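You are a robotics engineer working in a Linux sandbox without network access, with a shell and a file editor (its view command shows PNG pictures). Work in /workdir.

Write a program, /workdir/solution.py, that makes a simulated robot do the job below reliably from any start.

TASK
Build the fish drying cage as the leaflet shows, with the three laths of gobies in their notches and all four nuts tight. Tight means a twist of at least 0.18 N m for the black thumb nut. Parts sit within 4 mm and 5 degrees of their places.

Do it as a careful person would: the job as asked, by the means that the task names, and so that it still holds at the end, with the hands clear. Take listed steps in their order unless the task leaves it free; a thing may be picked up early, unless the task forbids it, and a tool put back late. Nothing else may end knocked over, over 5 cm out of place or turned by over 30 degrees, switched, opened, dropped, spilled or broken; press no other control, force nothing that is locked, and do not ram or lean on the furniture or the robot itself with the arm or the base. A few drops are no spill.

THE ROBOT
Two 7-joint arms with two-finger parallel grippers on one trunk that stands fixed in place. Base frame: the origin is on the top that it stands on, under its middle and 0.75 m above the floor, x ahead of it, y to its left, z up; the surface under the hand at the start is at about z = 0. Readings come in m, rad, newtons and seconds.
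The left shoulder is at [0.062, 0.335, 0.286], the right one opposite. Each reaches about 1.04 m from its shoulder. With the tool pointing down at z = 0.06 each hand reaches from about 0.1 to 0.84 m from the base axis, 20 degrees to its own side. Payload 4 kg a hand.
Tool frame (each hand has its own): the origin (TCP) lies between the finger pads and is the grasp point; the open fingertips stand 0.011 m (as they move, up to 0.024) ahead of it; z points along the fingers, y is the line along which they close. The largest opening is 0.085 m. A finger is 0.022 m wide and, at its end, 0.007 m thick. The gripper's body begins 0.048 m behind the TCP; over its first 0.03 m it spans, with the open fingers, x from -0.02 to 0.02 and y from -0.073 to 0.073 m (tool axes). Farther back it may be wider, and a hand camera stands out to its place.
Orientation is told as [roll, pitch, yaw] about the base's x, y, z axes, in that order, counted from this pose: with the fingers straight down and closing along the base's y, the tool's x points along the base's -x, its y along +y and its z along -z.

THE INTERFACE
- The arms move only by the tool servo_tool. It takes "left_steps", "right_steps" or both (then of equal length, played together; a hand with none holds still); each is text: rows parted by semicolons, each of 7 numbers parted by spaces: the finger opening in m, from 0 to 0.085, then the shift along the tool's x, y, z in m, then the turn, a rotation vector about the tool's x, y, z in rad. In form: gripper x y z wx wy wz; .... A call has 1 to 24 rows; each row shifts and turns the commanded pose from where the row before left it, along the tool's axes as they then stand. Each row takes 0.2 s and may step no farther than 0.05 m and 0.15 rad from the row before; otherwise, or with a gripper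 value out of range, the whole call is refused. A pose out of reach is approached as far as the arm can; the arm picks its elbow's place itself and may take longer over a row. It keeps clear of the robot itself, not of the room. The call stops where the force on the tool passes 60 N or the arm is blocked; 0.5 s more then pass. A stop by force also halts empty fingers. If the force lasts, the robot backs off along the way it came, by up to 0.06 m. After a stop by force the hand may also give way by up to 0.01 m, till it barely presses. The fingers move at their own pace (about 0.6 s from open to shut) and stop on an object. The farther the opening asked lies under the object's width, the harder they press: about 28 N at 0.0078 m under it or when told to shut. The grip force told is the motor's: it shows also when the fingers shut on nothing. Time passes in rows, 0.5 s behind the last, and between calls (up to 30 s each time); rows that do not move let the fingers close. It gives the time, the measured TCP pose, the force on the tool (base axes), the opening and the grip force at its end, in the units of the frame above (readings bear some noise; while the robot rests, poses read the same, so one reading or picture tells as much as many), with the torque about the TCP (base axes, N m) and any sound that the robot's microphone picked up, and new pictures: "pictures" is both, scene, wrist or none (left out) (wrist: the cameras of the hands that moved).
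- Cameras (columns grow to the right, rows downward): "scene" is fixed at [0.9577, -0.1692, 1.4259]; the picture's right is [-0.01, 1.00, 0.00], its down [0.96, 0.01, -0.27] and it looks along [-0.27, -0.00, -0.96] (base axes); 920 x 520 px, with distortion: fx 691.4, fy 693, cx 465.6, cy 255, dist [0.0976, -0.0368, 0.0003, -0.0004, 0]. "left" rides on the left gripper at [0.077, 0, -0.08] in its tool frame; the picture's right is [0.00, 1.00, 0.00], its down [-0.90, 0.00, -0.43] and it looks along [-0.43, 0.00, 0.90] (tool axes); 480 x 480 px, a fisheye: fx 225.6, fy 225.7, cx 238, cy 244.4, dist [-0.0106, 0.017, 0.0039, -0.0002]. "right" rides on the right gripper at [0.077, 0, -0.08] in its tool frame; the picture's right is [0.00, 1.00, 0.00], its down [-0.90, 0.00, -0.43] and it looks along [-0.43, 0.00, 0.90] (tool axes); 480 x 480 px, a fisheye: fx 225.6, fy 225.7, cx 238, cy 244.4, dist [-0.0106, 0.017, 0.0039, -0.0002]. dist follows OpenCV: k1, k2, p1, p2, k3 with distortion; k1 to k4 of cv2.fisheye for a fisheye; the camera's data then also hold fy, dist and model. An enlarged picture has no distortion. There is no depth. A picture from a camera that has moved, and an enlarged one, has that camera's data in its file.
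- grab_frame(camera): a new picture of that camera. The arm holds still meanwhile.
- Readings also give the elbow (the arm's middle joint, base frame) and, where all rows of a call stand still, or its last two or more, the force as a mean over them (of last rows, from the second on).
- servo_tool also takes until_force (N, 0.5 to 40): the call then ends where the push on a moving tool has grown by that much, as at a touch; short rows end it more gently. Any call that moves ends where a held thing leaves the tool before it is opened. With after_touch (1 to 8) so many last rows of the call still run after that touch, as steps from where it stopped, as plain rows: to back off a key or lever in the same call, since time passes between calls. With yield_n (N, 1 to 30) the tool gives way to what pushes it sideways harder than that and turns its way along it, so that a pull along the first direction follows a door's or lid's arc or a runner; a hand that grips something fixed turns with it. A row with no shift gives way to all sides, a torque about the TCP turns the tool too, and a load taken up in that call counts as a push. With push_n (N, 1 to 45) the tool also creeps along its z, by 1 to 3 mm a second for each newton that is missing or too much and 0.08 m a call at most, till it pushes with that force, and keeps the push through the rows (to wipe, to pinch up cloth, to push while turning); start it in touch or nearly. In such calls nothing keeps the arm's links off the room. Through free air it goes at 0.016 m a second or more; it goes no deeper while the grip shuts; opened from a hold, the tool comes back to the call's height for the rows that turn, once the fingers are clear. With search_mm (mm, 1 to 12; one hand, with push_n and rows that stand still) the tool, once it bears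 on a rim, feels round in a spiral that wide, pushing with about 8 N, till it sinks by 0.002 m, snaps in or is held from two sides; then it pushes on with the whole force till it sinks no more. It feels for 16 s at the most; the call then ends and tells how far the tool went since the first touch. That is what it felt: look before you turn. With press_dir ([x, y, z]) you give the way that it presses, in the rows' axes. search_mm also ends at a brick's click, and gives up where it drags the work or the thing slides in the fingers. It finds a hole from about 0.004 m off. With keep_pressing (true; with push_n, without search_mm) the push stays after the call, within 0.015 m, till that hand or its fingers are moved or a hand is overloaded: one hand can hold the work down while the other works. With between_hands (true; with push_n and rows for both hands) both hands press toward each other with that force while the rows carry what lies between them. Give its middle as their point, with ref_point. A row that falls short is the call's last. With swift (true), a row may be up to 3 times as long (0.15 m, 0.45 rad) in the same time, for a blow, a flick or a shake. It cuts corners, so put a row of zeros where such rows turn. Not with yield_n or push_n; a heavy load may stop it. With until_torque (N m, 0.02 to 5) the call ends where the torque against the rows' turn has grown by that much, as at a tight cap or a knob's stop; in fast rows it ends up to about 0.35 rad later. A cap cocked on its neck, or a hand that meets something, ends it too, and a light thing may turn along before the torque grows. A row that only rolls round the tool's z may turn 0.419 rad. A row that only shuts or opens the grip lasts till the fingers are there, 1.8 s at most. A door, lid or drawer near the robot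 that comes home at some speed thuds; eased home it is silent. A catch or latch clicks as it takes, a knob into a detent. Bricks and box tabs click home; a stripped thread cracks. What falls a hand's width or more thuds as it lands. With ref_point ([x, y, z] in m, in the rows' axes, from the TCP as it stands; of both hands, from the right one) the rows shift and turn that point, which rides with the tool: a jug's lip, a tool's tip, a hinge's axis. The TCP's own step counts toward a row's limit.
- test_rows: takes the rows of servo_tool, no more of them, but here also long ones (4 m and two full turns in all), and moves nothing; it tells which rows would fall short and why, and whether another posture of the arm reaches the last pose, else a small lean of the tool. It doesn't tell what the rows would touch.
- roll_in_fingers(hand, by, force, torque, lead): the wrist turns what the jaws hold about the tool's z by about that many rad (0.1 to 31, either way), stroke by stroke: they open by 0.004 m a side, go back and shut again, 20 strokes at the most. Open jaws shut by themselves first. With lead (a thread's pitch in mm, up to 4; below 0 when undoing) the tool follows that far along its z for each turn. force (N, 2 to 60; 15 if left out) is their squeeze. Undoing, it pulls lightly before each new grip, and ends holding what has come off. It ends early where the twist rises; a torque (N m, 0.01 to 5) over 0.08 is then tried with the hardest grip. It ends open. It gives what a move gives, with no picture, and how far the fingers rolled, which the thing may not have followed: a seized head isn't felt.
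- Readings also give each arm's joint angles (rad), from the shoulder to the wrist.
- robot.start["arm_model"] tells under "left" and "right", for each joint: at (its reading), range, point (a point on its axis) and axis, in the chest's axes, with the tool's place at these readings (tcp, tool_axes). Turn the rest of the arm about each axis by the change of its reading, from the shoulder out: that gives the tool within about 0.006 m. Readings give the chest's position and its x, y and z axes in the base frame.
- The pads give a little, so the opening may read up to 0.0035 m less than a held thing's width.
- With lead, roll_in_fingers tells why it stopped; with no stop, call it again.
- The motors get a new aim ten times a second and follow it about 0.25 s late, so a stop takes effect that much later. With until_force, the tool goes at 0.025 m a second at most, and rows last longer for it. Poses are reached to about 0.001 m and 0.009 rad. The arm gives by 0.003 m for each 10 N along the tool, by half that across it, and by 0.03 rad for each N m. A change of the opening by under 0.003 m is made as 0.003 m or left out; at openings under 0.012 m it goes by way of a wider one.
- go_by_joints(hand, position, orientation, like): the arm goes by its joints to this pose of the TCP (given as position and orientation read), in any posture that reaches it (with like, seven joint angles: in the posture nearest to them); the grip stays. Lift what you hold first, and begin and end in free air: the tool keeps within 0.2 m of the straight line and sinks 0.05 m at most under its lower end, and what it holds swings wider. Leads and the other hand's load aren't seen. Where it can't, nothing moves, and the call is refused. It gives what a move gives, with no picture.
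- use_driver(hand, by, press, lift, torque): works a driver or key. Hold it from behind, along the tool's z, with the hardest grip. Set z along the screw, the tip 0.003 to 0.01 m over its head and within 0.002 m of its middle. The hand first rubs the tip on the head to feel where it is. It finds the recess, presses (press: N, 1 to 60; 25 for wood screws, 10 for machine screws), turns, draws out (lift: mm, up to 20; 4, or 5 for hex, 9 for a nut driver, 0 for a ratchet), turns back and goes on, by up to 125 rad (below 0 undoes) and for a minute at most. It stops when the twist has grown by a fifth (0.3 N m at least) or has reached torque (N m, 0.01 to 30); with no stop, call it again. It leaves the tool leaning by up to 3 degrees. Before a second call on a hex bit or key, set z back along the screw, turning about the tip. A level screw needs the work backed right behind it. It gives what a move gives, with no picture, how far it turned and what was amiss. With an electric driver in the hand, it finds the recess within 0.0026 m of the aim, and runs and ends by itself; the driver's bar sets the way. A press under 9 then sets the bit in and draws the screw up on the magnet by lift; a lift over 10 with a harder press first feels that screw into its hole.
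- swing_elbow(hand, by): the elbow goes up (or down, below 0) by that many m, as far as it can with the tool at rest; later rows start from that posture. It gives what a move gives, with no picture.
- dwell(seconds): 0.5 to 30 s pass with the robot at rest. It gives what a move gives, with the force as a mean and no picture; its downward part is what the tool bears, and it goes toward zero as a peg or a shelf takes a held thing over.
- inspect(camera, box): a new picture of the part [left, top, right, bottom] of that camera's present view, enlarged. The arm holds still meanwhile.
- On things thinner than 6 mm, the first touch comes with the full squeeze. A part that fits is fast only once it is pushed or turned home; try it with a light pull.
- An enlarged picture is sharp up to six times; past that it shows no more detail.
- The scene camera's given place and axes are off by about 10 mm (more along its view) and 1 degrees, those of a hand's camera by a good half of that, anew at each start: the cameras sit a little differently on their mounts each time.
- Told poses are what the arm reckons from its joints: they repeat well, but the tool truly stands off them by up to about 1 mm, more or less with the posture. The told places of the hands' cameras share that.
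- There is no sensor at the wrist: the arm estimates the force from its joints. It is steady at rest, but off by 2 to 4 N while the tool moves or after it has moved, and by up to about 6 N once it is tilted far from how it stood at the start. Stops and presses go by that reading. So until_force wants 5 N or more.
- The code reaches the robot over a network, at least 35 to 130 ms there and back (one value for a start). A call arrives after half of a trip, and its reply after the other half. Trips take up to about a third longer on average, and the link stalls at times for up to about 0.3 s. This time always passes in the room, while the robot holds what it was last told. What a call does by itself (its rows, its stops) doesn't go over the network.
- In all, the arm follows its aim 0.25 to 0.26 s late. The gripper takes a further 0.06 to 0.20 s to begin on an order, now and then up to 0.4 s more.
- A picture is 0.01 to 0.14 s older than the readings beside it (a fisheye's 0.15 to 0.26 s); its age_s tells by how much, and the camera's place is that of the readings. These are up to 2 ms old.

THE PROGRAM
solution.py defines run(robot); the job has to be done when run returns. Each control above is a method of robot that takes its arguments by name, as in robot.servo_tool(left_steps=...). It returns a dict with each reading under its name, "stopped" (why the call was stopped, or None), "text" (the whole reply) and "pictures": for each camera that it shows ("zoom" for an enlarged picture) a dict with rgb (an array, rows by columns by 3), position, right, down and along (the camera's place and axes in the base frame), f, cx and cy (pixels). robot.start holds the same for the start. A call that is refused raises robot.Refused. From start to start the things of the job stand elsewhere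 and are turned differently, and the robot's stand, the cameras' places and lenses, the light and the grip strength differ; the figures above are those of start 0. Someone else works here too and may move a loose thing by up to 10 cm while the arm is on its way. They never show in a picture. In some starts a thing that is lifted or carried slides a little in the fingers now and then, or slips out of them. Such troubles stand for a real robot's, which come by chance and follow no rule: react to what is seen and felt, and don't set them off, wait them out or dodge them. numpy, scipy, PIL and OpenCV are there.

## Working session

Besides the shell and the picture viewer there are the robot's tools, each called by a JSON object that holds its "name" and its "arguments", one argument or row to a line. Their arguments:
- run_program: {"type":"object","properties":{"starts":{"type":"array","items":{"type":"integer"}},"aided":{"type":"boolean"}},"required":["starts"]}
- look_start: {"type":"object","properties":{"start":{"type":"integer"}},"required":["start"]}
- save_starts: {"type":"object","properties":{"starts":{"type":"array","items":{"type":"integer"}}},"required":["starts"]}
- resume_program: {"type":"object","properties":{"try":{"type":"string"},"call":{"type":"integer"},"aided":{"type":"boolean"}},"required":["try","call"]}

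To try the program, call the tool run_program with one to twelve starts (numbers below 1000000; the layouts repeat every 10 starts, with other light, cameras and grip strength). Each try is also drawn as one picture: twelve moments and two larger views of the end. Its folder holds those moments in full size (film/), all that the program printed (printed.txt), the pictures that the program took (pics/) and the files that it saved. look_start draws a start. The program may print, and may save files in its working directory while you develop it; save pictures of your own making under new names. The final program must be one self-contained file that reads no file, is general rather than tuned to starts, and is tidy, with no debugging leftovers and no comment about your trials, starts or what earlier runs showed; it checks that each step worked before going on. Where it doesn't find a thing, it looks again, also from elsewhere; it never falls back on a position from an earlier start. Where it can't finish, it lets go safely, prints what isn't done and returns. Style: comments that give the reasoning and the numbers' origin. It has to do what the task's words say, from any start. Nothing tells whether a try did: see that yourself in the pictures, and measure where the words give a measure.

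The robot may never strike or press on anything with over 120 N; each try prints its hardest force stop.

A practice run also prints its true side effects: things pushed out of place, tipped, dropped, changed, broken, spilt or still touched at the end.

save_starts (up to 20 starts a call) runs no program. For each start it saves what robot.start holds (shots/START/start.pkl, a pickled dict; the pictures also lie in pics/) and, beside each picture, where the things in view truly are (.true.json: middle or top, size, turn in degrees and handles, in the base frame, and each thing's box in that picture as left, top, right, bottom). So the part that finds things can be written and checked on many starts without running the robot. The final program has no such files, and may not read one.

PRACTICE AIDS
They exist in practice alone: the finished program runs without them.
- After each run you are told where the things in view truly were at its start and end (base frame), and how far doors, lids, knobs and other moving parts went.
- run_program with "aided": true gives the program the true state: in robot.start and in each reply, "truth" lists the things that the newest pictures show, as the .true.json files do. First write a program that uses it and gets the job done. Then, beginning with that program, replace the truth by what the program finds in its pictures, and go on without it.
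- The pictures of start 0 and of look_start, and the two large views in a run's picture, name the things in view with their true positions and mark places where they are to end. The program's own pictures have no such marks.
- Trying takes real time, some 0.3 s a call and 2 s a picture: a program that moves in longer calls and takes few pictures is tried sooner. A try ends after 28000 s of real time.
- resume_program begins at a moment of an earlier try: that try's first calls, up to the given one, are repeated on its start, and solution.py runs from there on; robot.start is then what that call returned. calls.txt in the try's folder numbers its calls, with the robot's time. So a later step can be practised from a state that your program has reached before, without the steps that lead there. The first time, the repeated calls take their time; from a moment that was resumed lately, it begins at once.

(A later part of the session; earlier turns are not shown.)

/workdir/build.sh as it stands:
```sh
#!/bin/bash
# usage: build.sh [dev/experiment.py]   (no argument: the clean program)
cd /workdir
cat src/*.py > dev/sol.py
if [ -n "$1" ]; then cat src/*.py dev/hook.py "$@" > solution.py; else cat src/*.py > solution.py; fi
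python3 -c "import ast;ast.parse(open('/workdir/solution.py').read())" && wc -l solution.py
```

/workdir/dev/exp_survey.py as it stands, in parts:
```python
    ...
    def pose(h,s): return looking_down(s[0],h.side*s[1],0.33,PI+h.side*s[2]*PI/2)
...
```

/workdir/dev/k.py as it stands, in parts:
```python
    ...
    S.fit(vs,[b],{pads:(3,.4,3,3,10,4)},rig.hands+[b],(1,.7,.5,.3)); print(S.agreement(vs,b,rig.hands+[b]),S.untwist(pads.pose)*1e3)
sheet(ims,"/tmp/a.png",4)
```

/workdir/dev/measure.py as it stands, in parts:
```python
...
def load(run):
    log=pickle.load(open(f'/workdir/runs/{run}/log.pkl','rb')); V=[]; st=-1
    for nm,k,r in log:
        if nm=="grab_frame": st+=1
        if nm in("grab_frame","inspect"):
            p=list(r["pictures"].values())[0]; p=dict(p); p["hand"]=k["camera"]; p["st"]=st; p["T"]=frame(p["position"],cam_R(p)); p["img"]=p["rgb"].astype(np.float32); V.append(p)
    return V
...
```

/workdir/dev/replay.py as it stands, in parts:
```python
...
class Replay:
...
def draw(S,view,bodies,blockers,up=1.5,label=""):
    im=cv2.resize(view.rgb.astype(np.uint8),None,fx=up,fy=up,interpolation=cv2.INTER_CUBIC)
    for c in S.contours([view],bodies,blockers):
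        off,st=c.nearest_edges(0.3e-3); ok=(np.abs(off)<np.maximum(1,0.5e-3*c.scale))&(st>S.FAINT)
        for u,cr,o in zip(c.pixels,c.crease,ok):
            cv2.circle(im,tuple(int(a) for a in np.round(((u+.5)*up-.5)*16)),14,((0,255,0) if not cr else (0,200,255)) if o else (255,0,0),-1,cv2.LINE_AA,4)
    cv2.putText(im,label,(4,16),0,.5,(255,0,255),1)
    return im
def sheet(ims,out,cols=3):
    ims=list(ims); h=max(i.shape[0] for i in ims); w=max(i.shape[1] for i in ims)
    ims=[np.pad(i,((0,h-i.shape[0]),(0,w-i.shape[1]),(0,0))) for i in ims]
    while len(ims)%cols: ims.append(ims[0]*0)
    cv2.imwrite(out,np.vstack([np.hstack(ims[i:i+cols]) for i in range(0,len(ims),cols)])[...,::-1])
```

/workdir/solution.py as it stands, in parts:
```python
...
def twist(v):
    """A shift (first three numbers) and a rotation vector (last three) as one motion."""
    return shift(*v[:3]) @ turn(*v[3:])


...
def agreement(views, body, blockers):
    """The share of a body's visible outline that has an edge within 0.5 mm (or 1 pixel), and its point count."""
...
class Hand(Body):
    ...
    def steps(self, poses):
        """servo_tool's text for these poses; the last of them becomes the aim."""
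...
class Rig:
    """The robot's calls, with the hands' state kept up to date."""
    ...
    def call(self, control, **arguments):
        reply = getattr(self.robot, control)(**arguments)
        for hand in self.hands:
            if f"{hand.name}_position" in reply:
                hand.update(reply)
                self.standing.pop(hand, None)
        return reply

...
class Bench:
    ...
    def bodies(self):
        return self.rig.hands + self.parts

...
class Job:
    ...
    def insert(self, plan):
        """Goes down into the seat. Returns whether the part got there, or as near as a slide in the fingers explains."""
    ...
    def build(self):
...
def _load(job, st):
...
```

```bash
cd /workdir && cat src/80_job.py
```

```text
# ---------------------------------------------------------------- the job

# The spots of a part that are worth an enlarged picture (mm, in its own frame).
MARKS = {"post": [(0, 0, 0), (0, 0, POST_HEIGHT)], "nut": [(0, 0, NUT_HEIGHT)], "lath": [(64, 0, 8), (-64, 0, 8)],
         "short panel": [(x, 0, z) for x in (50, -50) for z in (0, PANEL_HEIGHT)],
         "long panel": [(x, 0, PANEL_HEIGHT) for x in (80, -80)], "roof": [(x, y, ROOF_THICKNESS) for x, y in CORNERS]}
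TURN_STEP = np.radians(0.5)
EMPTY_CLEARANCE = 0.25  # the TCP's height at which empty fingers pass over everything
# Where a part is tried, in turn, if it does not go in (mm). The fits catch from about 1 mm off, so the
# aim is tried twice and then on two rings round it.
SEARCH = [(0, 0)] * 2 + [(r * np.cos(a), r * np.sin(a)) for r, count in ((1.2, 5), (2.3, 9))
                         for a in 4 * PI * np.arange(count) / count]
TIGHT = 0.3  # N m; the task asks for 0.18, and the wrist's twist is only an estimate


class Job:
    def __init__(self, robot):
        self.rig = Rig(robot)
        self.bench = Bench(self.rig)
        self.steps = leaflet()

    def seats(self, kind=None):
        return [seat for step in self.steps for seat in step if kind in (None, seat.kind)]

    def cage(self):
        return [self.bench.base] + [seat.plan.part for seat in self.seats() if seat.plan]

    # ---- moving and looking

    def travel(self, hand, target, height=EMPTY_CLEARANCE, rest=2):
        """Up to a safe height, across, and down."""
        self.rig.move(hand, *(hand.within_reach(raised(T, max(height - T[2, 3], 0))) for T in (hand.aim, target)), target, rest=rest)

    def park(self, hand):
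        pose = looking_down(0.42, hand.side * 0.58, LOOKOUT, PI)
        if np.linalg.norm(hand.aim[:3, 3] - pose[:3, 3]) > 0.01:
            self.travel(hand, pose, rest=0)

    def observe(self, hand, part):
        """The hand camera's picture, and enlargements of the part's marks on the camera's side."""
        views = [self.rig.look(hand)]
        for mark in apply(part.place(), np.array(MARKS[part.kind]) * MM):
            if apply(inverse(hand.pose), mark)[0] > -0.03:
                views.append(self.rig.zoom(hand, mark, 24 * MM))
        return [view for view in views if view]

    def align(self, hand, body, goal, within=0.58):
        """Nudges the hand till a body that rides on it is at the goal, to within so many of the arm's steps."""
        for nudge in range(4):
            view = self.rig.look(hand)
            T = body.place()
            # The arm takes up poses in steps of 1 mm and half a degree, so only whole steps are asked for.
            spin = untwist(goal @ inverse(T))[3:] / TURN_STEP
            spin = TURN_STEP * np.round(spin) * (np.abs(spin) > within)
            way = (goal[:3, 3] - T[:3, 3] - np.cross(spin, T[:3, 3] - hand.pose[:3, 3])) / MM
            way = MM * np.round(way) * (np.abs(way) > (within, within, 1.2))
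            note("   miss", untwist(inverse(goal) @ T) * 1e3)  # DEBUG
            if nudge == 3 or not (spin.any() or way.any()):
                return view
            self.rig.move(hand, frame(hand.aim[:3, 3] + way, turn(*spin)[:3, :3] @ hand.aim[:3, :3]), rest=2)

    # ---- taking and letting go

    def close_on(self, hand, part, grasp, goal):
        """Brings the open fingers round a part, along their own length, and shuts them."""
        rig = self.rig
        rig.move(hand, goal @ shift(z=-0.035))
        if rig.move(hand, goal, stride=0.006, rest=2, until_force=10):
            raise Trouble(f"the fingers met something on the way to the {part.kind}")
        share, count = agreement([self.align(hand, hand, goal, within=1.3)], part, self.bench.bodies())
        note("   there %.2f" % share, count, hand.force)  # DEBUG
        if share < 0.45 and count >= 15:
            raise Trouble(f"the {part.kind} has been moved")
        rig.set_grip(hand, 0)
        note("   opening", round(hand.opening * 1e3, 1), hand.squeeze, hand.force)  # DEBUG
        if not grasp.fits(hand.opening):
            raise Trouble(f"the fingers did not close on the {part.kind}")

    def pick(self, hand, part, grasp):
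        rig, bench = self.rig, self.bench
        self.park(rig.other(hand))
        hand.grip = grasp.opening
        self.travel(hand, raised(part.place() @ grasp.pose, 0.05))
        views = self.observe(hand, part)
        before = part.pose  # DEBUG
        share = lay_on(views, part, bench.bodies(), 2.5)
        note(rig.count(), "pick", part.kind, hand.name, "share %.2f" % share, "moved", untwist(inverse(before) @ part.pose) * 1e3, part.pose[:3, 3] * 1e3)  # DEBUG
        SHOW(self, views, [part], "pick")  # DEBUG
        if share < SURE:
            raise Trouble(f"the {part.kind} is not where it was")
        # A leaning panel is taken half upright, which leaves it free on both sides in its stand.
        tilt = untwist(turn(z=-heading(part.pose)) @ part.pose)[3]
        goal = part.pose @ turn(x=-tilt / 2) @ grasp.pose
        hand.grip += 2 * abs(apply(inverse(goal), (part.pose @ grasp.pose)[:3, 3])[1])
        self.close_on(hand, part, grasp, goal)
        hand.load = Hold(hand, part, grasp)
        views, before = self.observe(hand, part), hand.load.pose
        fit(views, [part], {hand.load: (1, 0.4, 0.1, 3, 1, 4)}, bench.bodies(), (0.7, 0.5, 0.3))
        note(rig.count(), "   held share %.2f" % agreement(views, part, bench.bodies())[0], untwist(before) * 1e3, "->", untwist(hand.load.pose) * 1e3)  # DEBUG
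        SHOW(self, views, [part], "held")  # DEBUG
        rig.move(hand, frame(hand.aim[:3, 3] + 0.035 * part.place()[:3, 2], hand.aim[:3, :3]), stride=0.015)

    def let_go(self, hand):
        hold, hand.load = hand.load, None
        hold.part.attach(None)
        self.rig.set_grip(hand, hold.grasp.opening)

    # ---- fitting

    def seat_pose(self, plan):
        """Where the part has to go, as the two posts or panels that take it really stand within their play."""
        seat, nominal = plan.seat, self.bench.base.pose @ plan.seat.nominal
        if seat.kind in ("post", "roof", "nut"):
            return nominal @ plan.variant
        mouths = []
        for support in sorted(self.seats("long panel" if seat.kind == "lath" else "post"),
                              key=lambda other: np.linalg.norm(other.nominal[:2, 3] - seat.nominal[:2, 3]))[:2]:
            along = apply(inverse(seat.nominal), support.nominal[:3, 3])[0]
            # A groove's middle is 9 mm from its post's axis.
            along -= 0 if seat.kind == "lath" else np.sign(along) * 9 * MM
            found = inverse(nominal) @ support.plan.part.place() @ inverse(support.nominal @ support.plan.variant) @ seat.nominal
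            mouths.append((along, *(apply(found, (along, 0, seat.entry))[:2] - (along, 0))))
        (a, xa, ya), (b, xb, yb) = mouths
        return nominal @ shift((xa + xb) / 2, (ya + yb) / 2) @ turn(z=(ya - yb) / (a - b)) @ plan.variant

    def measure_hold(self, hand, views):
        """A part can slide along the pads and pivot between them."""
        hold = hand.load
        return refit(views, hold.part, hold, (3, 0, 10, 0, 80, 0), (0.3, 0.2, 0.2, 3, 2, 2), self.bench.bodies(), 0.05)

    def measure_base(self, views):
        """The base is loose, and each arm reckons its place a little differently."""
        bench, cage = self.bench, self.cage()
        sweep(views, cage, bench.base, (3, 3, 0, 0, 0, 15), bench.bodies())
        fit(views, cage, {bench.base: (1, 1, 0.1, 0.1, 0.1, 3)}, bench.bodies(), (0.7, 0.5, 0.3))
        shares, counts = np.array([agreement(views, body, bench.bodies()) for body in cage]).T
        note("   base %.2f" % (shares @ counts / max(counts.sum(), 1)), bench.base.pose[:3, 3] * 1e3, round(heading(bench.base.pose) * 1e3))  # DEBUG
        if shares @ counts < 0.5 * counts.sum():
            raise Trouble("the base is not where it was")

    def height_left(self, plan):
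        return plan.part.place()[2, 3] - self.seat_pose(plan)[2, 3]

    def lower(self, plan, height, **options):
        """Straight down till the part is this high over its seat. Returns whether it touched something first."""
        return self.rig.move(plan.hand, raised(plan.hand.aim, height - self.height_left(plan)), **options)

    def insert(self, plan):
        """Goes down into the seat. Returns whether the part got there, or as near as a slide in the fingers explains."""
        entry = plan.seat.entry
        # 6 N is the gentlest stop that the arm's force estimate allows. A nut meets its thread 6 mm down the rod.
        touched = self.lower(plan, entry - 8 * MM, stride=0.002, rest=2, until_force=6)
        note(self.rig.count(), "   peck", touched, untwist(inverse(raised(self.seat_pose(plan), entry)) @ plan.part.place()) * 1e3, plan.hand.force)  # DEBUG
        if plan.part.kind == "nut":
            self.measure_hold(plan.hand, self.observe(plan.hand, plan.part))
            return self.height_left(plan) < entry - 3.5 * MM
        # The arm strays by a millimetre on a long way down, which would twist the posts; so it goes in stages.
        for height in np.arange(entry - 40 * MM, 15 * MM, -40 * MM):
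            touched = touched or self.lower(plan, height, rest=2, until_force=10)
            if not touched:
                self.align(plan.hand, plan.part, raised(self.seat_pose(plan), self.height_left(plan)), within=0.9)
        touched = touched or self.lower(plan, -2.5 * MM, stride=0.003, until_force=6)
        note("   home", touched, untwist(inverse(self.seat_pose(plan)) @ plan.part.place()) * 1e3, plan.hand.force)  # DEBUG
        return self.height_left(plan) < 8 * MM

    def level(self, plan, over):
        """A panel that caught at one end has pivoted, unseen from edge on; set on both posts' tops, it turns back."""
        aside = frame(over[:3, 3] + 7 * MM * over[:3, 1], over[:3, :3])
        self.rig.move(plan.hand, aside)
        if self.lower(plan, plan.seat.entry - 3 * MM, stride=0.002, until_force=12):
            note("   levelled at", self.height_left(plan) * 1e3)  # DEBUG
        self.rig.move(plan.hand, aside, over, rest=2)

    def put(self, plan):
        rig, hand, part, seat = self.rig, plan.hand, plan.part, plan.seat
        # The first look is from high enough to see the seat past the part; the second from just over it.
        target = hand.load.tool_for(self.seat_pose(plan))
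        self.travel(hand, hand.within_reach(raised(target, seat.entry + 45 * MM)), target[2, 3] - self.seat_pose(plan)[2, 3] + self.bench.clearance(part))
        views = self.observe(hand, part)
        SHOW(self, views, self.bench.parts, "far")  # DEBUG
        share = self.measure_hold(hand, views)
        self.measure_base(views)
        note(rig.count(), "far share %.2f" % share, untwist(hand.load.pose) * 1e3, hand.force)  # DEBUG
        gap = seat.entry + 9 * MM
        rig.move(hand, hand.load.tool_for(raised(self.seat_pose(plan), gap)), stride=0.01, rest=2, until_force=10)
        views += self.observe(hand, part)
        SHOW(self, views[-1:], self.bench.parts, "hover")  # DEBUG
        self.measure_base(views)
        for x, y in SEARCH:
            self.align(hand, part, shift(x * MM, y * MM, gap) @ self.seat_pose(plan))
            over = hand.aim
            if self.insert(plan):
                break
            rig.move(hand, over, stride=0.02, rest=2)
            if "panel" in part.kind:
                self.level(plan, over)
            self.measure_hold(hand, self.observe(hand, part))
        else:
            raise Trouble(f"the {part.kind} does not go in")
        self.let_go(hand) if part.kind != "nut" else self.screw_on(hand)
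        part.parent, part.pose = self.bench.base, inverse(self.bench.base.pose) @ self.seat_pose(plan)
        rig.move(hand, raised(hand.aim, 0.05), stride=0.03)

    def screw_on(self, hand):
        """The M6 rods' pitch is 1 mm, and a nut has some 6 turns to go; one call makes two to three."""
        hold, hand.load = hand.load, None
        hold.part.attach(None)
        for _ in range(6):
            reply = self.rig.call("roll_in_fingers", hand=hand.name, by=31 if ROLLS > 1 else 2.5, torque=TIGHT, lead=1.0)
            note("   roll", hand.pose[:3, 3] * 1e3, hand.force)  # DEBUG
            hand.aim = hand.pose
            if reply["stopped"] or ROLLS == 1:
                break
        self.rig.set_grip(hand, hold.grasp.opening)
        if ROLLS == 1: return  # DEBUG
        if "torque asked for" not in (reply["stopped"] or ""):
            raise Trouble(f"the nut did not come tight: {reply['stopped']}")

    # ---- checking

    def inspect(self, plan):
        """Measures a part in the cage from two places; returns how far it is off its seat (in the seat's axes)."""
        rig, bench, hand, part = self.rig, self.bench, plan.hand, plan.part
        seated = plan.seat.nominal @ plan.variant
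        over = bench.base.pose @ seated @ plan.grasp.pose
        over[2, 3] = max(over[2, 3] + 0.06, EMPTY_CLEARANCE)
        # From the second place the camera looks down on the part's middle and past one of its faces.
        back = min((frame(np.r_[apply(over, (-0.08, y, 0))[:2], over[2, 3]], over[:3, :3]) for y in (0.04, -0.04)), key=lambda T: np.linalg.norm(T[:2, 3] - hand.shoulder[:2]))
        views = []
        for station in (over, back):
            self.travel(hand, hand.within_reach(station))
            views += self.observe(hand, part)
        self.measure_base(views)
        spans = {"post": (2.5, 2.5, 8, 0, 0, 120), "nut": (1.5, 1.5, 9, 0, 0, 0), "roof": (1.5, 1.5, 9, 80, 60, 0),
                 "lath": (2.5, 2.5, 9, 0, 80, 30)}.get(part.kind, (1.5, 1.5, 9, 0, 0, 0))
        freedom = {"post": (1, 1, 0.7, 3, 3, 50), "nut": (1, 1, 3, 1, 1, 0)}.get(part.kind, (1.5, 1.5, 1, 8, 8, 15))
        share = refit(views, part, part, spans, freedom, bench.bodies(), 0.04)
        off = untwist(inverse(seated) @ part.pose)
        note(rig.count(), "   placed", part.kind, "share %.2f" % share, off * 1e3)  # DEBUG
        SHOW(self, views, bench.parts, "placed")  # DEBUG
        if share < SURE - 0.1:
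            raise Trouble(f"the {part.kind} is not in its place")
        return off

    def square_posts(self):
        """A panel that brushes a groove's wall turns the post; it is taken by two corners and turned back."""
        rig = self.rig
        for seat in self.seats("post"):
            hand, post = seat.plan.hand, seat.plan.part
            self.park(rig.other(hand))
            for _ in range(3):
                yaw = self.inspect(seat.plan)[5]
                if abs(yaw) < SQUARE:
                    break
                # The corners beside the grooves are 33.6 mm apart; 5 mm outward, the pads clear the panels.
                grasp = min((Grasp(shift(-3.5 * MM, -3.5 * MM, (POST_HEIGHT - 12) * MM) @ turn(z=a) @ DOWN, 33.6) for a in (PI / 4, -3 * PI / 4)),
                            key=lambda grasp: strain(hand, post.place() @ grasp.pose))
                hand.grip = grasp.opening
                self.travel(hand, raised(post.place() @ grasp.pose, 0.05))
                self.close_on(hand, post, grasp, post.place() @ grasp.pose)
                axis = shift(*post.place()[:3, 3])
                rig.move(hand, axis @ turn(z=-yaw) @ inverse(axis) @ hand.aim, rest=2)
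                post.pose = post.pose @ turn(z=-yaw)
                rig.set_grip(hand, grasp.opening)
                rig.move(hand, raised(hand.aim, 0.06), stride=0.03)

    def fill(self, seats):
        """Fills one of the seats, and sees that the part sits."""
        kind = seats[0].kind
        plan = choose(self.bench, [part for part in self.bench.of_kind(kind) if part not in self.cage()], seats)
        if plan is None:
            raise Trouble(f"no hand can bring a {kind} to its place")
        self.pick(plan.hand, plan.part, plan.grasp)
        self.put(plan)
        off = self.inspect(plan)
        # The task allows 4 mm and 87 mrad; a part that rests on a rim is at least 4.5 mm high or 60 mrad aslant.
        if (np.abs(off) > np.array([3.5, 3.5, 2.5 if ROLLS > 1 or kind != "nut" else 9, 35, 35, 70]) * MM).any():
            plan.part.attach(None)
            note("NOT SEATED")  # DEBUG
        else:
            plan.seat.plan = plan

    def build(self):
        if not self.bench.parts:  # DEBUG
            self.bench.survey()  # DEBUG
        for hand in self.rig.hands: note(hand.name, untwist(inverse(TOLD_MOUNT) @ hand.camera.pose) * 1e3)  # DEBUG
        for seats in self.steps[:STEPS]:
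            if seats[0].kind == "lath" and not any(seat.plan for seat in seats):
                self.square_posts()
            for _ in range(8):
                if not all(seat.plan for seat in seats):
                    SNAP(self)  # DEBUG
                    self.fill([seat for seat in seats if not seat.plan])
        for hand in self.rig.hands:
            self.park(hand)


SQUARE = np.radians(2)
STEPS, ROLLS = 6, 5  # DEBUG
def SHOW(*a): pass  # DEBUG
def SNAP(*a): pass  # DEBUG
```

```bash
cd /workdir && cat dev/hook.py dev/exp_job.py dev/replay.py dev/truth.py dev/mont.py; ls runs | tail -30; nproc; free -g
```

```text
# ======================= development hook (not part of the final program)
import pickle as _pickle, time as _time, traceback as _tb
class _Logged:
    def __init__(s, robot):
        s._r = robot; s.start = robot.start; s.Refused = robot.Refused; s.log = [("start", {}, s._strip(robot.start))]; s.t0=_time.time(); s.spent={}; s.first=s.log[0][2]; s.offset=0; s.t=0
    def _strip(s, r):
        r = dict(r)
        if r.get("pictures"):
            r["pictures"] = {c: dict(p, rgb=cv2.imencode(".png", np.asarray(p["rgb"]))[1]) for c, p in r["pictures"].items()}
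        return r
    def __getattr__(s, name):
        f = getattr(s._r, name)
        def g(**k):
            t=_time.time()
            try: r = f(**k)
            except s.Refused as e:
                s.log.append((name, k, {"refused": str(e)})); print("REFUSED", name, e); raise
            s.spent[name]=s.spent.get(name,0)+_time.time()-t
            s.log.append((name, k, s._strip(r))); s.t=r.get('t',s.t)
            if r.get("stopped") or name in ("roll_in_fingers",) or "search_mm" in k or "sound" in r["text"].lower():
                note("   call", len(s.log)-1, name, "STOP", str(r.get("stopped")).replace("the force on the tool changed by as much as was asked; the commanded pose now lies on the row's line, as far along as the tool got","touch"), "|", " / ".join(l for l in r["text"].split("\n") if not l.startswith(("left_","right_","chest","left joints","right joints","stopped in")))[:400])
            return r
        return g
def _wrap(fn):
    def run(robot):
        L = _Logged(robot)
        try: fn(L)
        except Exception: note(_tb.format_exc()); print(_tb.format_exc().strip().split('\n')[-1][:200])
        finally:
            import os; note("cwd", os.getcwd())
            _pickle.dump(L.log, open("log.pkl", "wb")); open("notes.txt", "w").write("\n".join(NOTES)+"\n")
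            print("real s", round(_time.time()-L.t0), "cpu", round(_time.process_time()), {k:round(v) for k,v in L.spent.items()}, "calls", len(L.log))
    return run
def _draw(view, bodies, blockers, up=1.25):
    im = cv2.resize(view.rgb.astype(np.uint8), None, fx=up, fy=up, interpolation=cv2.INTER_CUBIC)
    for c in contours([view], bodies, blockers):
        off, st = c.nearest_edges(0.3e-3); ok = (np.abs(off) < np.maximum(1, 0.5e-3 * c.scale)) & (st > FAINT)
        for u, cr, o in zip(c.pixels, c.crease, ok):
            cv2.circle(im, tuple(int(a) for a in np.round(((u + .5) * up - .5) * 16)), 13, ((0, 255, 0) if not cr else (0, 200, 255)) if o else (255, 0, 0), -1, cv2.LINE_AA, 4)
    return im
def SHOW(job, views, bodies, label):
    im = np.hstack([_draw(v, bodies, job.bench.bodies()) for v in views[:6]])
    cv2.imwrite("v%04d_%s.jpg" % (int(job.rig.count()[1:]), label), im[..., ::-1], [cv2.IMWRITE_JPEG_QUALITY, 88])
def SNAP(job):
    parts = job.bench.parts; L = job.rig.robot; H = job.rig.hands
    def pl(p): return (H.index(p.hand), parts.index(p.part), p.grasp.__dict__, p.variant)
    st = dict(start=L.first, bench={k: v for k, v in job.bench.__dict__.items() if isinstance(v, (float, np.ndarray))}, hands=[(h.camera.pose, h.aim, h.grip) for h in H],
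              parts=[(p.kind, p.place()) for p in parts], holders=[(h.pose, h.shape.boxes) for h in job.bench.holders],
              seats=[[pl(s.plan) if s.plan else None for s in step] for step in job.steps])
    n = len(L.log) - 1 + L.offset
    _pickle.dump(st, open("state%04d.pkl" % n, "wb")); note("== state", n, "t", job.rig.robot.t)
def _load(job, st):
    H = job.rig.hands
    for h, (c, a, g) in zip(H, st["hands"]): h.camera.pose, h.aim, h.grip = c, a, g
    b = job.bench; b.__dict__.update(st["bench"]); b.parts = [Body(k, T) for k, T in st["parts"]]; b.base = b.of_kind("base")[0]; b.holders = []
    for T, boxes in st["holders"]:
        sh = Shape(); sh.boxes = list(boxes / MM); b.holders.append(Body("holder", T, shape=sh.finish()))
    for step, S in zip(job.steps, st["seats"]):
        for s, v in zip(step, S):
            if v:
                g = Grasp(np.eye(4), 10); g.__dict__.update(v[2])
                s.plan = Plan(H[v[0]], b.parts[v[1]], g, s, v[3]); s.plan.part.attach(b.base)
def _resume(robot, run, n):
    st = _pickle.load(open("/workdir/runs/%s/state%04d.pkl" % (run, n), "rb"))
    robot.first = st["start"]; robot.offset = n
    robot.start = dict(st["start"], pictures={c: dict(p, rgb=cv2.imdecode(p["rgb"], 1)) for c, p in st["start"]["pictures"].items()})
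    job = Job(robot); job.rig.call("dwell", seconds=0.5); _load(job, st)
    return job
STEPS, ROLLS = 6, 5
run=_wrap(lambda robot: Job(robot).build())
"""dev: load logs, replay them, draw overlays"""
import sys, pickle, importlib, cv2, numpy as np, glob
sys.path.insert(0,'/workdir/dev')
def load_log(run):
    log=pickle.load(open(f'/workdir/runs/{run}/log.pkl','rb'))
    return log
def unpack(r):
    r=dict(r)
    if r.get("pictures"): r["pictures"]={c:dict(p,rgb=cv2.imdecode(p["rgb"],1)) for c,p in r["pictures"].items()}
    return r
class End(BaseException): pass
class Replay:
    class Refused(Exception): pass
    def __init__(s,run,stop=None):
        s.log=load_log(run); s.start=unpack(s.log[0][2]); s.i=0; s.stop=stop
    def __getattr__(s,name):
        def g(**k):
            s.i+=1
            if s.i>=len(s.log) or (s.stop and s.i>s.stop): raise End(f"end at {s.i}")
            n,kk,r=s.log[s.i]
            if n!=name: raise End(f"diverged at {s.i}: {name} vs {n}")
            if "refused" in r: raise s.Refused(r["refused"])
            return unpack(r)
        return g
def views_of(S,run,stop=None):
    """all views of a log, with a rig"""
    log=load_log(run); rp=Replay(run); rig=S.Rig(rp); V=[]
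    for n,k,r in log[1:stop]:
        if "refused" in r: rp.i+=1; continue
        r=rig.call(n,**k)
        if n in("grab_frame","inspect") and k["camera"]!="scene":
            h=rig.hands[k["camera"]=="right"]; v=rig.view(h,list(r["pictures"].values())[0]); v.index=rp.i; V.append(v)
    return rig,V
def draw(S,view,bodies,blockers,up=1.5,label=""):
    im=cv2.resize(view.rgb.astype(np.uint8),None,fx=up,fy=up,interpolation=cv2.INTER_CUBIC)
    for c in S.contours([view],bodies,blockers):
        off,st=c.nearest_edges(0.3e-3); ok=(np.abs(off)<np.maximum(1,0.5e-3*c.scale))&(st>S.FAINT)
        for u,cr,o in zip(c.pixels,c.crease,ok):
            cv2.circle(im,tuple(int(a) for a in np.round(((u+.5)*up-.5)*16)),14,((0,255,0) if not cr else (0,200,255)) if o else (255,0,0),-1,cv2.LINE_AA,4)
    cv2.putText(im,label,(4,16),0,.5,(255,0,255),1)
    return im
def sheet(ims,out,cols=3):
    ims=list(ims); h=max(i.shape[0] for i in ims); w=max(i.shape[1] for i in ims)
    ims=[np.pad(i,((0,h-i.shape[0]),(0,w-i.shape[1]),(0,0))) for i in ims]
    while len(ims)%cols: ims.append(ims[0]*0)
    cv2.imwrite(out,np.vstack([np.hstack(ims[i:i+cols]) for i in range(0,len(ims),cols)])[...,::-1])
import sys; sys.path.insert(0,'/workdir/dev')
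from replay import *
# usage: truth.py run name first last : changes of the named things' true places
run=sys.argv[1]; log=load_log(run); name=sys.argv[2]; a,b=int(sys.argv[3]),int(sys.argv[4]); last=None
for j in range(a,min(b,len(log))):
    n,k,r=log[j]
    t=[(tuple(int(round(v*1000)) for v in x['centre']),x.get('yaw'),x.get('tilt')) for x in r.get("truth") or [] if name in x['name']]
    h=[(s[0],[int(round(v*1000)) for v in r[s+'_position']],round(r[s+'_opening']*1000)) for s in('left','right') if s+'_steps' in k or k.get('hand')==s or k.get('camera')==s] if 'left_position' in r else ''
    new=[x for x in t if last is None or x not in last]
    print(j,n[:5],r.get('t'),h,new if new else '', (r.get('stopped') or '')[:60])
    if t: last=t
import sys
from PIL import Image, ImageDraw
def mont(files,out,cols=3,scale=1.0):
    ims=[Image.open(f).convert("RGB") for f in files]
    ims=[im.resize((int(im.width*scale),int(im.height*scale)),Image.LANCZOS) for im in ims]
    w=max(i.width for i in ims);h=max(i.height for i in ims)
    rows=(len(ims)+cols-1)//cols
    W=Image.new("RGB",(w*cols,h*rows))
    for k,(im,f) in enumerate(zip(ims,files)):
        ImageDraw.Draw(im).text((3,3),f.split("/")[-1],fill=(255,0,0))
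        W.paste(im,((k%cols)*w,(k//cols)*h))
    W.save(out)
if __name__=="__main__":
    mont(sys.argv[4:],sys.argv[1],int(sys.argv[2]),float(sys.argv[3]))
009_start0
009_start1
010_start0
010_start1
011_start0
011_start2
011_start3
011_start4
012_start0
013_start0
014_start20
014_start21
014_start22
014_start23
014_start24
014_start25
014_start26
014_start27
014_start28
014_start29
014_start30
014_start31
015_start20
015_start22
015_start23
015_start26
015_start27
015_start29
015_start31
015_start32
2
               total        used        free      shared  buff/cache   available
Mem:               3           0           3           0           0           3
Swap:              0           0           0
```

View /workdir/start0/pics/000_scene.png

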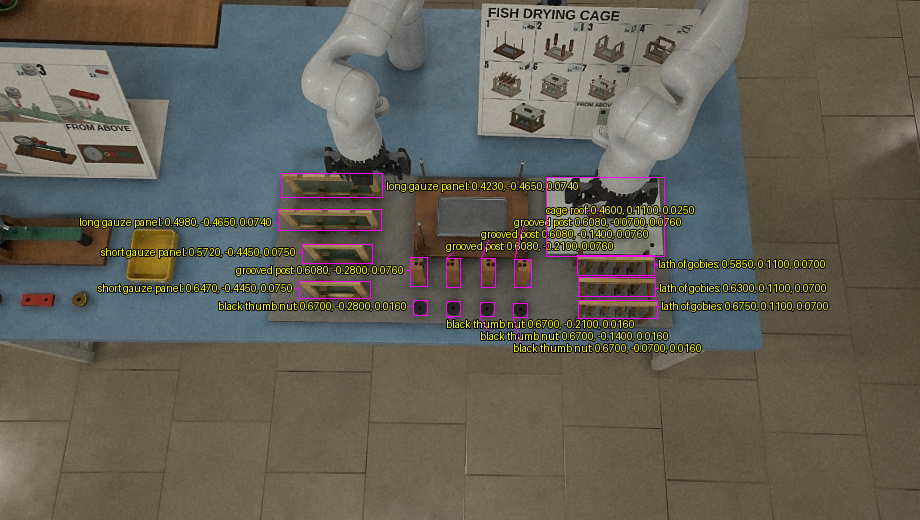

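```bash
cd /workdir && ls runs/015_start27 | head -100 | tr '\n' ' '; echo; ls runs/015_start27/film; cat runs/015_start27/printed.txt | tail -20; tail -30 runs/015_start27/notes.txt; ls; ls shots | head -30
```

```text
calls.txt film film.png log.pkl notes.txt pics printed.txt solution.py state0020.pkl state0066.pkl state0176.pkl state0226.pkl state0268.pkl state0331.pkl state0390.pkl state0428.pkl v0025_pick.jpg v0033_held.jpg v0038_far.jpg v0042_hover.jpg v0066_placed.jpg v0071_pick.jpg v0079_held.jpg v0084_far.jpg v0088_hover.jpg v0176_placed.jpg v0181_pick.jpg v0191_held.jpg v0196_far.jpg v0200_hover.jpg v0226_placed.jpg v0231_pick.jpg v0239_held.jpg v0244_far.jpg v0248_hover.jpg v0268_placed.jpg v0272_pick.jpg v0280_held.jpg v0285_far.jpg v0289_hover.jpg v0331_placed.jpg v0335_pick.jpg v0343_held.jpg v0348_far.jpg v0352_hover.jpg v0390_placed.jpg v0393_pick.jpg v0402_held.jpg v0406_far.jpg v0409_hover.jpg v0428_placed.jpg v0431_pick.jpg v0438_held.jpg v0442_far.jpg v0445_hover.jpg v0462_placed.jpg v0470_placed.jpg v0479_placed.jpg 
00_0s.png
01_29s.png
02_72s.png
03_95s.png
04_125s.png
05_155s.png
06_182s.png
07_231s.png
08_292s.png
09_365s.png
10_457s.png
11_559s.png
<run_path>.Trouble: the post has been moved
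real s 1071 cpu 72 {'servo_tool': 661, 'go_by_joints': 9, 'grab_frame': 189, 'inspect': 110} calls 486
   base 0.87 [474.5  23.6  27.4] 1582
   refit 0.92 0.92 [-1.4 -0.6  1.  -4.   6.3 -1.3] [-1.4 -0.6  1.  -4.1  6.  -1.3]
#462    placed long panel share 0.92 [-1.4  0.   1.  -4.   6.3 -1.6]
   base 0.87 [474.6  23.5  27.2] 1583
   refit 0.96 0.96 [0.  0.2 0.3 1.5 0.6 2. ] [0.  0.2 0.3 1.5 0.6 2. ]
#470    placed post share 0.96 [-0.4 -0.   0.7  3.6 -0.4  1.1]
   base 0.75 [474.7  23.   27.1] 1576
   refit 0.94 0.94 [  -0.4    0.7    0.2    4.1    0.3 -104.5] [  -0.4    0.4    0.2    1.9    0.4 -103.4]
#479    placed post share 0.94 [   0.7    1.5    0.6    6.    -1.8 -102.2]
   miss [ 1.5 -0.9  0.7  5.6  0.2  1.2]
   miss [-0.1 -0.  -0.   5.3 -0.3  1.9]
   there 0.34 140 [-1.1 -1.1 -1. ]
Traceback (most recent call last):
  File "solution.py", line 1379, in run
    try: fn(L)
         ~~^^^
  File "solution.py", line 1422, in <lambda>
    run=_wrap(lambda robot: Job(robot).build())
                            ~~~~~~~~~~~~~~~~^^
  File "solution.py", line 1338, in build
    self.square_posts()
    ~~~~~~~~~~~~~~~~~^^
  File "solution.py", line 1309, in square_posts
    self.close_on(hand, post, grasp, post.place() @ grasp.pose)
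    ~~~~~~~~~~~~~^^^^^^^^^^^^^^^^^^^^^^^^^^^^^^^^^^^^^^^^^^^^^^
  File "solution.py", line 1122, in close_on
    raise Trouble(f"the {part.kind} has been moved")
<run_path>.Trouble: the post has been moved

cwd /workdir/runs/015_start27
build.sh
dev
pics
runs
shots
solution.py
src
start0
0
1
107
11
12
123453
13
14
15
16
2
27
3
4
5
555551
6
8
9
987654
```

```bash
cd /workdir && for s in 20 22 26 29 32; do echo == $s; grep -E "^left|^right|placed (roof|nut|lath)|pick (roof|nut)|NOT" runs/015_start$s/notes.txt | cut -c1-130 | head -16; done
```

```text
== 20
left [  6.7  -1.3 -13.8   2.6   8.9   4.5]
right [ 4.3  2.1  4.9  2.8 -4.8 -0.2]
#434    placed lath share 0.89 [ 1.4  1.2  1.8  8.8 -2.5  6.5]
#470    placed lath share 0.91 [1.4 2.2 1.8 9.8 0.2 3. ]
#508    placed lath share 0.93 [ -1.6  -1.4   1.5   7.4 -13.1  10.4]
#512 pick roof right share 0.97 moved [-0.9 -0.1  0.6 -2.1 -2.5  0.4] [459.5 108.9   8.4]
#550    placed roof share 0.97 [ 1.4 -0.1  2.7 -4.8 -0.4 -1.7]
NOT SEATED
#554 pick roof right share 0.96 moved [ 0.2 -0.   0.  -1.2  0.1 -0.8] [ 473.  -174.6  163.3]
#588    placed roof share 0.97 [-0.6 -1.3  2.6 -4.8  1.6  0.9]
NOT SEATED
#592 pick roof right share 0.96 moved [-0.1  0.1  0.3 -1.5 -1.2 -1. ] [ 474.2 -176.7  163.6]
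#624    placed roof share 0.97 [-0.1 -0.6  2.6 -4.6  1.3 -0.9]
NOT SEATED
#628 pick roof right share 0.96 moved [-0.   0.2  0.  -1.2 -0.4 -0.6] [ 473.4 -176.   163.5]
#666    placed roof share 0.97 [ 0.7  0.2  2.3 -4.7 -0.5 -0. ]
== 22
left [ 6.5  3.7 -2.4 -5.2  5.8 -5.3]
right [ 4.2  0.3  9.4 -2.4  7.2 10.5]
#451    placed lath share 0.94 [-0.4  0.9  0.9  7.  -9.1  3.2]
#485    placed lath share 0.95 [ -0.    0.6   0.5   6.6 -12.7  -0.7]
#521    placed lath share 0.94 [-0.5  0.3  0.4  5.4 -2.2 -3. ]
#525 pick roof left share 0.97 moved [-0.1 -0.8  0.7  2.6 -0.3 -3.3] [460.7 310.    8.2]
#561    placed roof share 0.98 [-0.1  0.   1.4 -1.1 -1.7 -3.8]
#564 pick nut left share 0.81 moved [-0.8 -0.5  0.4  0.1  0.1 -0. ] [669.6 129.4   7.6]
#612    placed nut share 0.88 [ 0.   0.1  2.   0.1 -0.   0. ]
#616 pick nut right share 0.85 moved [-1.   0.2  0.6  0.1  0.2 -0. ] [669.2 -80.    7.9]
#648    placed nut share 0.84 [0.3 0.1 1.8 0.  0.  0. ]
#652 pick nut left share 0.85 moved [-0.6  0.3  0.4  0.   0.1  0. ] [669.7  60.2   7.2]
#695    placed nut share 0.84 [ 0.2 -0.2  2.6  0.  -0.   0. ]
NOT SEATED
#698 pick nut left share 0.87 moved [ 0.3 -0.1  0.2  0.3  0.   0. ] [539.  125.1 172.8]
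== 26
left [-1.4  3.   0.4  8.6  6.7 -7.7]
right [-3.3  1.7  4.   6.2 10.  -0.8]
#423    placed lath share 0.98 [-0.3  0.9  0.7  6.  -1.7  7.3]
#457    placed lath share 0.96 [ 0.3  0.6  1.1 13.1 -2.3  6.3]
#491    placed lath share 0.96 [-0.8  0.9  0.8  7.1  6.9  6.5]
#495 pick roof left share 0.97 moved [ 0.2 -1.2  0.6  5.2 -1.5 -3.8] [460.4 310.9   8.8]
#527    placed roof share 0.92 [-0.2  0.9  1.7  2.  -1.1  3. ]
#530 pick nut left share 0.83 moved [-0.6 -0.5  0.7  0.   0.1 -0. ] [669.3 130.1   8. ]
#576    placed nut share 0.82 [ 0.1  0.2  2.   0.  -0.   0. ]
#580 pick nut right share 0.87 moved [-0.7 -0.6  0.5  0.1  0.2 -0. ] [669.3 -80.3   7.9]
#612    placed nut share 0.86 [-0.   0.2  2.   0.   0.   0. ]
#616 pick nut left share 0.86 moved [-0.6  0.   0.6  0.1  0.  -0. ] [669.3  60.6   7.8]
#679    placed nut share 0.87 [ 0.1 -0.3  3.3  0.1 -0.   0. ]
NOT SEATED
#682 pick nut left share 0.89 moved [ 0.4 -0.3  0.2  0.3  0.1  0. ] [536.2 125.1 173.9]
== 29
left [ -1.4   5.4 -14.3   4.    0.    3.6]
right [-0.2  5.7  7.7  2.4  3.1 -9.1]
#439    placed lath share 0.94 [-1.4  0.8  0.7  8.7 -8.5 -9.8]
#475    placed lath share 0.97 [-0.7 -0.1  2.3  9.6 -1.7 -8. ]
#512    placed lath share 0.95 [-0.6  0.2  0.9  8.9 -1.7 -7.6]
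#518 pick roof right share 0.97 moved [-0.1 -0.9  1.9 -2.5 -4.1 -0.9] [459.7 109.4   8.1]
#552    placed roof share 0.96 [ 0.5  0.8  4.8 -4.2  0.6  1.5]
NOT SEATED
#556 pick roof right share 0.96 moved [ 0.1  0.  -0.  -2.  -1.6 -1. ] [ 472.1 -175.   163.1]
#588    placed roof share 0.96 [-1.3 -0.1  4.9 -4.3  1.8  1.3]
NOT SEATED
#592 pick roof right share 0.97 moved [-0.3  0.   0.  -1.9 -0.8 -0.8] [ 473.  -175.6  163.3]
#624    placed roof share 0.94 [ 1.  -0.6  4.9 -4.3  1.4  4.2]
NOT SEATED
#628 pick roof right share 0.96 moved [-0.1  0.3 -0.1 -2.8 -1.9 -1.3] [ 473.3 -174.5  163.1]
#662    placed roof share 0.95 [-1.1  0.4  4.8 -4.6  2.   3.2]
== 32
left [-1.3  1.4 -4.5  8.3 -3.1 15.6]
right [ 4.3  1.9 -6.5  0.6  4.2  5.9]
#484    placed lath share 0.91 [  1.    2.    0.5   8.7 -11.6  -7.5]
#522    placed lath share 0.95 [ 1.8  0.4  0.4  8.1 -6.4 -7. ]
#558    placed lath share 0.94 [ 1.6  0.6  0.4 12.8  4.1 -5.7]
#562 pick roof left share 0.97 moved [ 0.1 -0.4  0.3  5.  -1.3 -4. ] [459.3 310.9   8.2]
#599    placed roof share 0.98 [-0.8 -0.6  1.2 -0.3 -1.8  6.4]
#602 pick nut left share 0.83 moved [-0.8 -0.7  0.7  0.1  0.1 -0. ] [668.9 130.    7.3]
```

```bash
cd /workdir && for s in 20 22 26 29 32; do echo == $s; grep -E "^   base" runs/015_start$s/notes.txt | awk '{gsub(/[\[\]]/," "); printf "%s ", $5} END {print ""}'; done
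```

```text
== 20
26.4 26.5 26.6 26.6 26.5 26.6 26.6 26.7 26.6 26.6 26.5 26.4 26.5 26.5 26.4 26.5 26.5 26.5 26.4 26.2 26.1 26. 26. 26.1 25.9 26.2 25.9 26.1 25.6 25.2 25.1 25.1 25.2 25. 25.2 25.4 25.4 25.4 25.4 25.5 25.5 25.5 25.7 25.7 25.7 25.9 25.9 25.9 26.1 26.1 26.1 26.1 26.1 
== 22
27.8 27.7 27.7 27.6 27.7 27.5 27.5 27.6 27.6 27.6 27.6 27.6 27.5 27.5 27.3 27.2 27.1 27.3 27.2 27.2 27.4 27.3 27.2 27.3 27.2 27.2 26.9 27.1 27. 27.1 27.3 27.2 27.3 27.2 27.3 27.4 27.5 27.5 27.5 27.4 27.4 27.5 27.5 27.4 27.3 27.1 27.3 27.3 27.3 27.3 
== 26
27.5 27.5 27.4 27.5 27.5 27.5 27.6 27.9 27.9 27.9 27.9 27.7 27.6 27.5 27.4 27.4 27.2 27.2 27.1 27. 27.1 27.1 26.9 26.8 27.1 27.4 27.3 27.1 27.3 27.5 27.2 27.3 27.3 27.1 27.5 27.7 27.5 27.5 27.5 27.6 27.6 27.5 27.4 27.4 27.3 27.1 27.2 27.3 27.3 27.3 
== 29
26.4 26.5 26.5 26.4 26.5 26.4 26.4 26.5 26.4 26.4 26.3 26.2 26.2 26.2 26.1 26.1 26.2 26.1 26.1 26.2 26.5 26.4 26.1 26.2 26.2 26.1 26.2 26.1 25.9 25. 23.6 24. 25. 25.2 24.9 24.2 23.3 23.3 23.3 23.4 23.4 23.4 23.4 23.4 23.4 23.4 23.4 23.4 23.3 23.3 23.3 23.3 23.3 23.3 23.3 23.3 23.3 23.3 23.3 23.3 23.3 
== 32
27. 27. 27. 27. 27.1 27.1 27.1 27.2 27.1 27.1 27. 27. 27.1 27.2 27. 26.9 26.9 26.6 26.5 26.5 26.7 26.7 26.8 26.8 26.7 26.8 27. 27.1 27.2 27.3 27.4 27.1 27.1 27. 27.2 27.1 27.1 27.2 27.2 27.2 27. 
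```

```bash
cd /workdir && ./build.sh dev/exp_job.py && cat > dev/t7.py <<'EOF'
import sys; sys.path.insert(0,'/workdir/dev')
from replay import *
import importlib.util
spec=importlib.util.spec_from_file_location("S","/workdir/runs/015_start27/solution.py"); S=importlib.util.module_from_spec(spec); spec.loader.exec_module(S)
S.SHOW=lambda *a:None; S.SNAP=lambda *a:None
rp=Replay("015_start27"); job=S.Job(rp)
last=[]
ov=S.Rig.view
def view(self,h,p):
    v=ov(self,h,p); last.append(v); return v
S.Rig.view=view
try: job.build()
except BaseException as e: print(repr(e))
b=job.bench
ims=[draw(S,v,b.parts,b.bodies(),up=1.6) for v in last[-1:]]+[cv2.resize(last[-1].rgb.astype(np.uint8),None,fx=1.6,fy=1.6)]
sheet(ims,'/tmp/a.png',2)
EOF
time python3 dev/t7.py
```

```text
1422 solution.py
End('diverged at 277: grab_frame vs servo_tool')
real	0m33.416s
user	0m43.977s
sys	0m0.706s
```

```bash
cd /workdir && cat > dev/lab.py <<'EOF'
"""dev: load the current sources, a state and the views of a run"""
import sys; sys.path.insert(0,'/workdir/dev')
from replay import *
import importlib.util, os
def module(path="/workdir/solution.py"):
    spec=importlib.util.spec_from_file_location("S",path); S=importlib.util.module_from_spec(spec); spec.loader.exec_module(S)
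    S.SHOW=lambda *a:None; S.SNAP=lambda *a:None
    return S
def job_at(S,run,n,first=None,last=None):
    """the job as of state n, and the views of calls first..last"""
    rp=Replay(run); job=S.Job(rp); S._load(job,pickle.load(open(f'/workdir/runs/{run}/state{n:04d}.pkl','rb')))
    V={}; rig=job.rig
    if first:
        rp.i=first-3
        for name,k,r in rp.log[first-2:last+1]:
            if "refused" in r: rp.i+=1; continue
            r=rig.call(name,**k)
            if name in("grab_frame","inspect") and k["camera"]!="scene" and rp.i>=first:
                V[rp.i]=rig.view(rig.hands[k["camera"]=="right"],list(r["pictures"].values())[0])
    return job,V
EOF
cat > dev/t7.py <<'EOF'
from lab import *
S=module()
job,V=job_at(S,"015_start27",428,471,485)
b=job.bench
s=job.steps[0][1]; p=s.plan.part
p.pose=s.nominal@S.twist(np.array([0.7,1.5,0.6,6,-1.8,-102.2])*1e-3)
b.base.pose[:3,3]=[.4747,.023,.0271]
print(V.keys())
v=V[max(V)]
print(S.agreement([v],p,b.bodies()))
sheet([draw(S,v,[p],b.bodies(),up=1.6),cv2.resize(v.rgb.astype(np.uint8),None,fx=1.6,fy=1.6)],'/tmp/a.png',2)
EOF
cd dev && time python3 t7.py
```

```text
dict_keys([473, 474, 475, 477, 478, 479, 483, 485])
(np.float64(0.2802862664325938), 140)
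real	0m0.940s
user	0m0.903s
sys	0m0.178s
```

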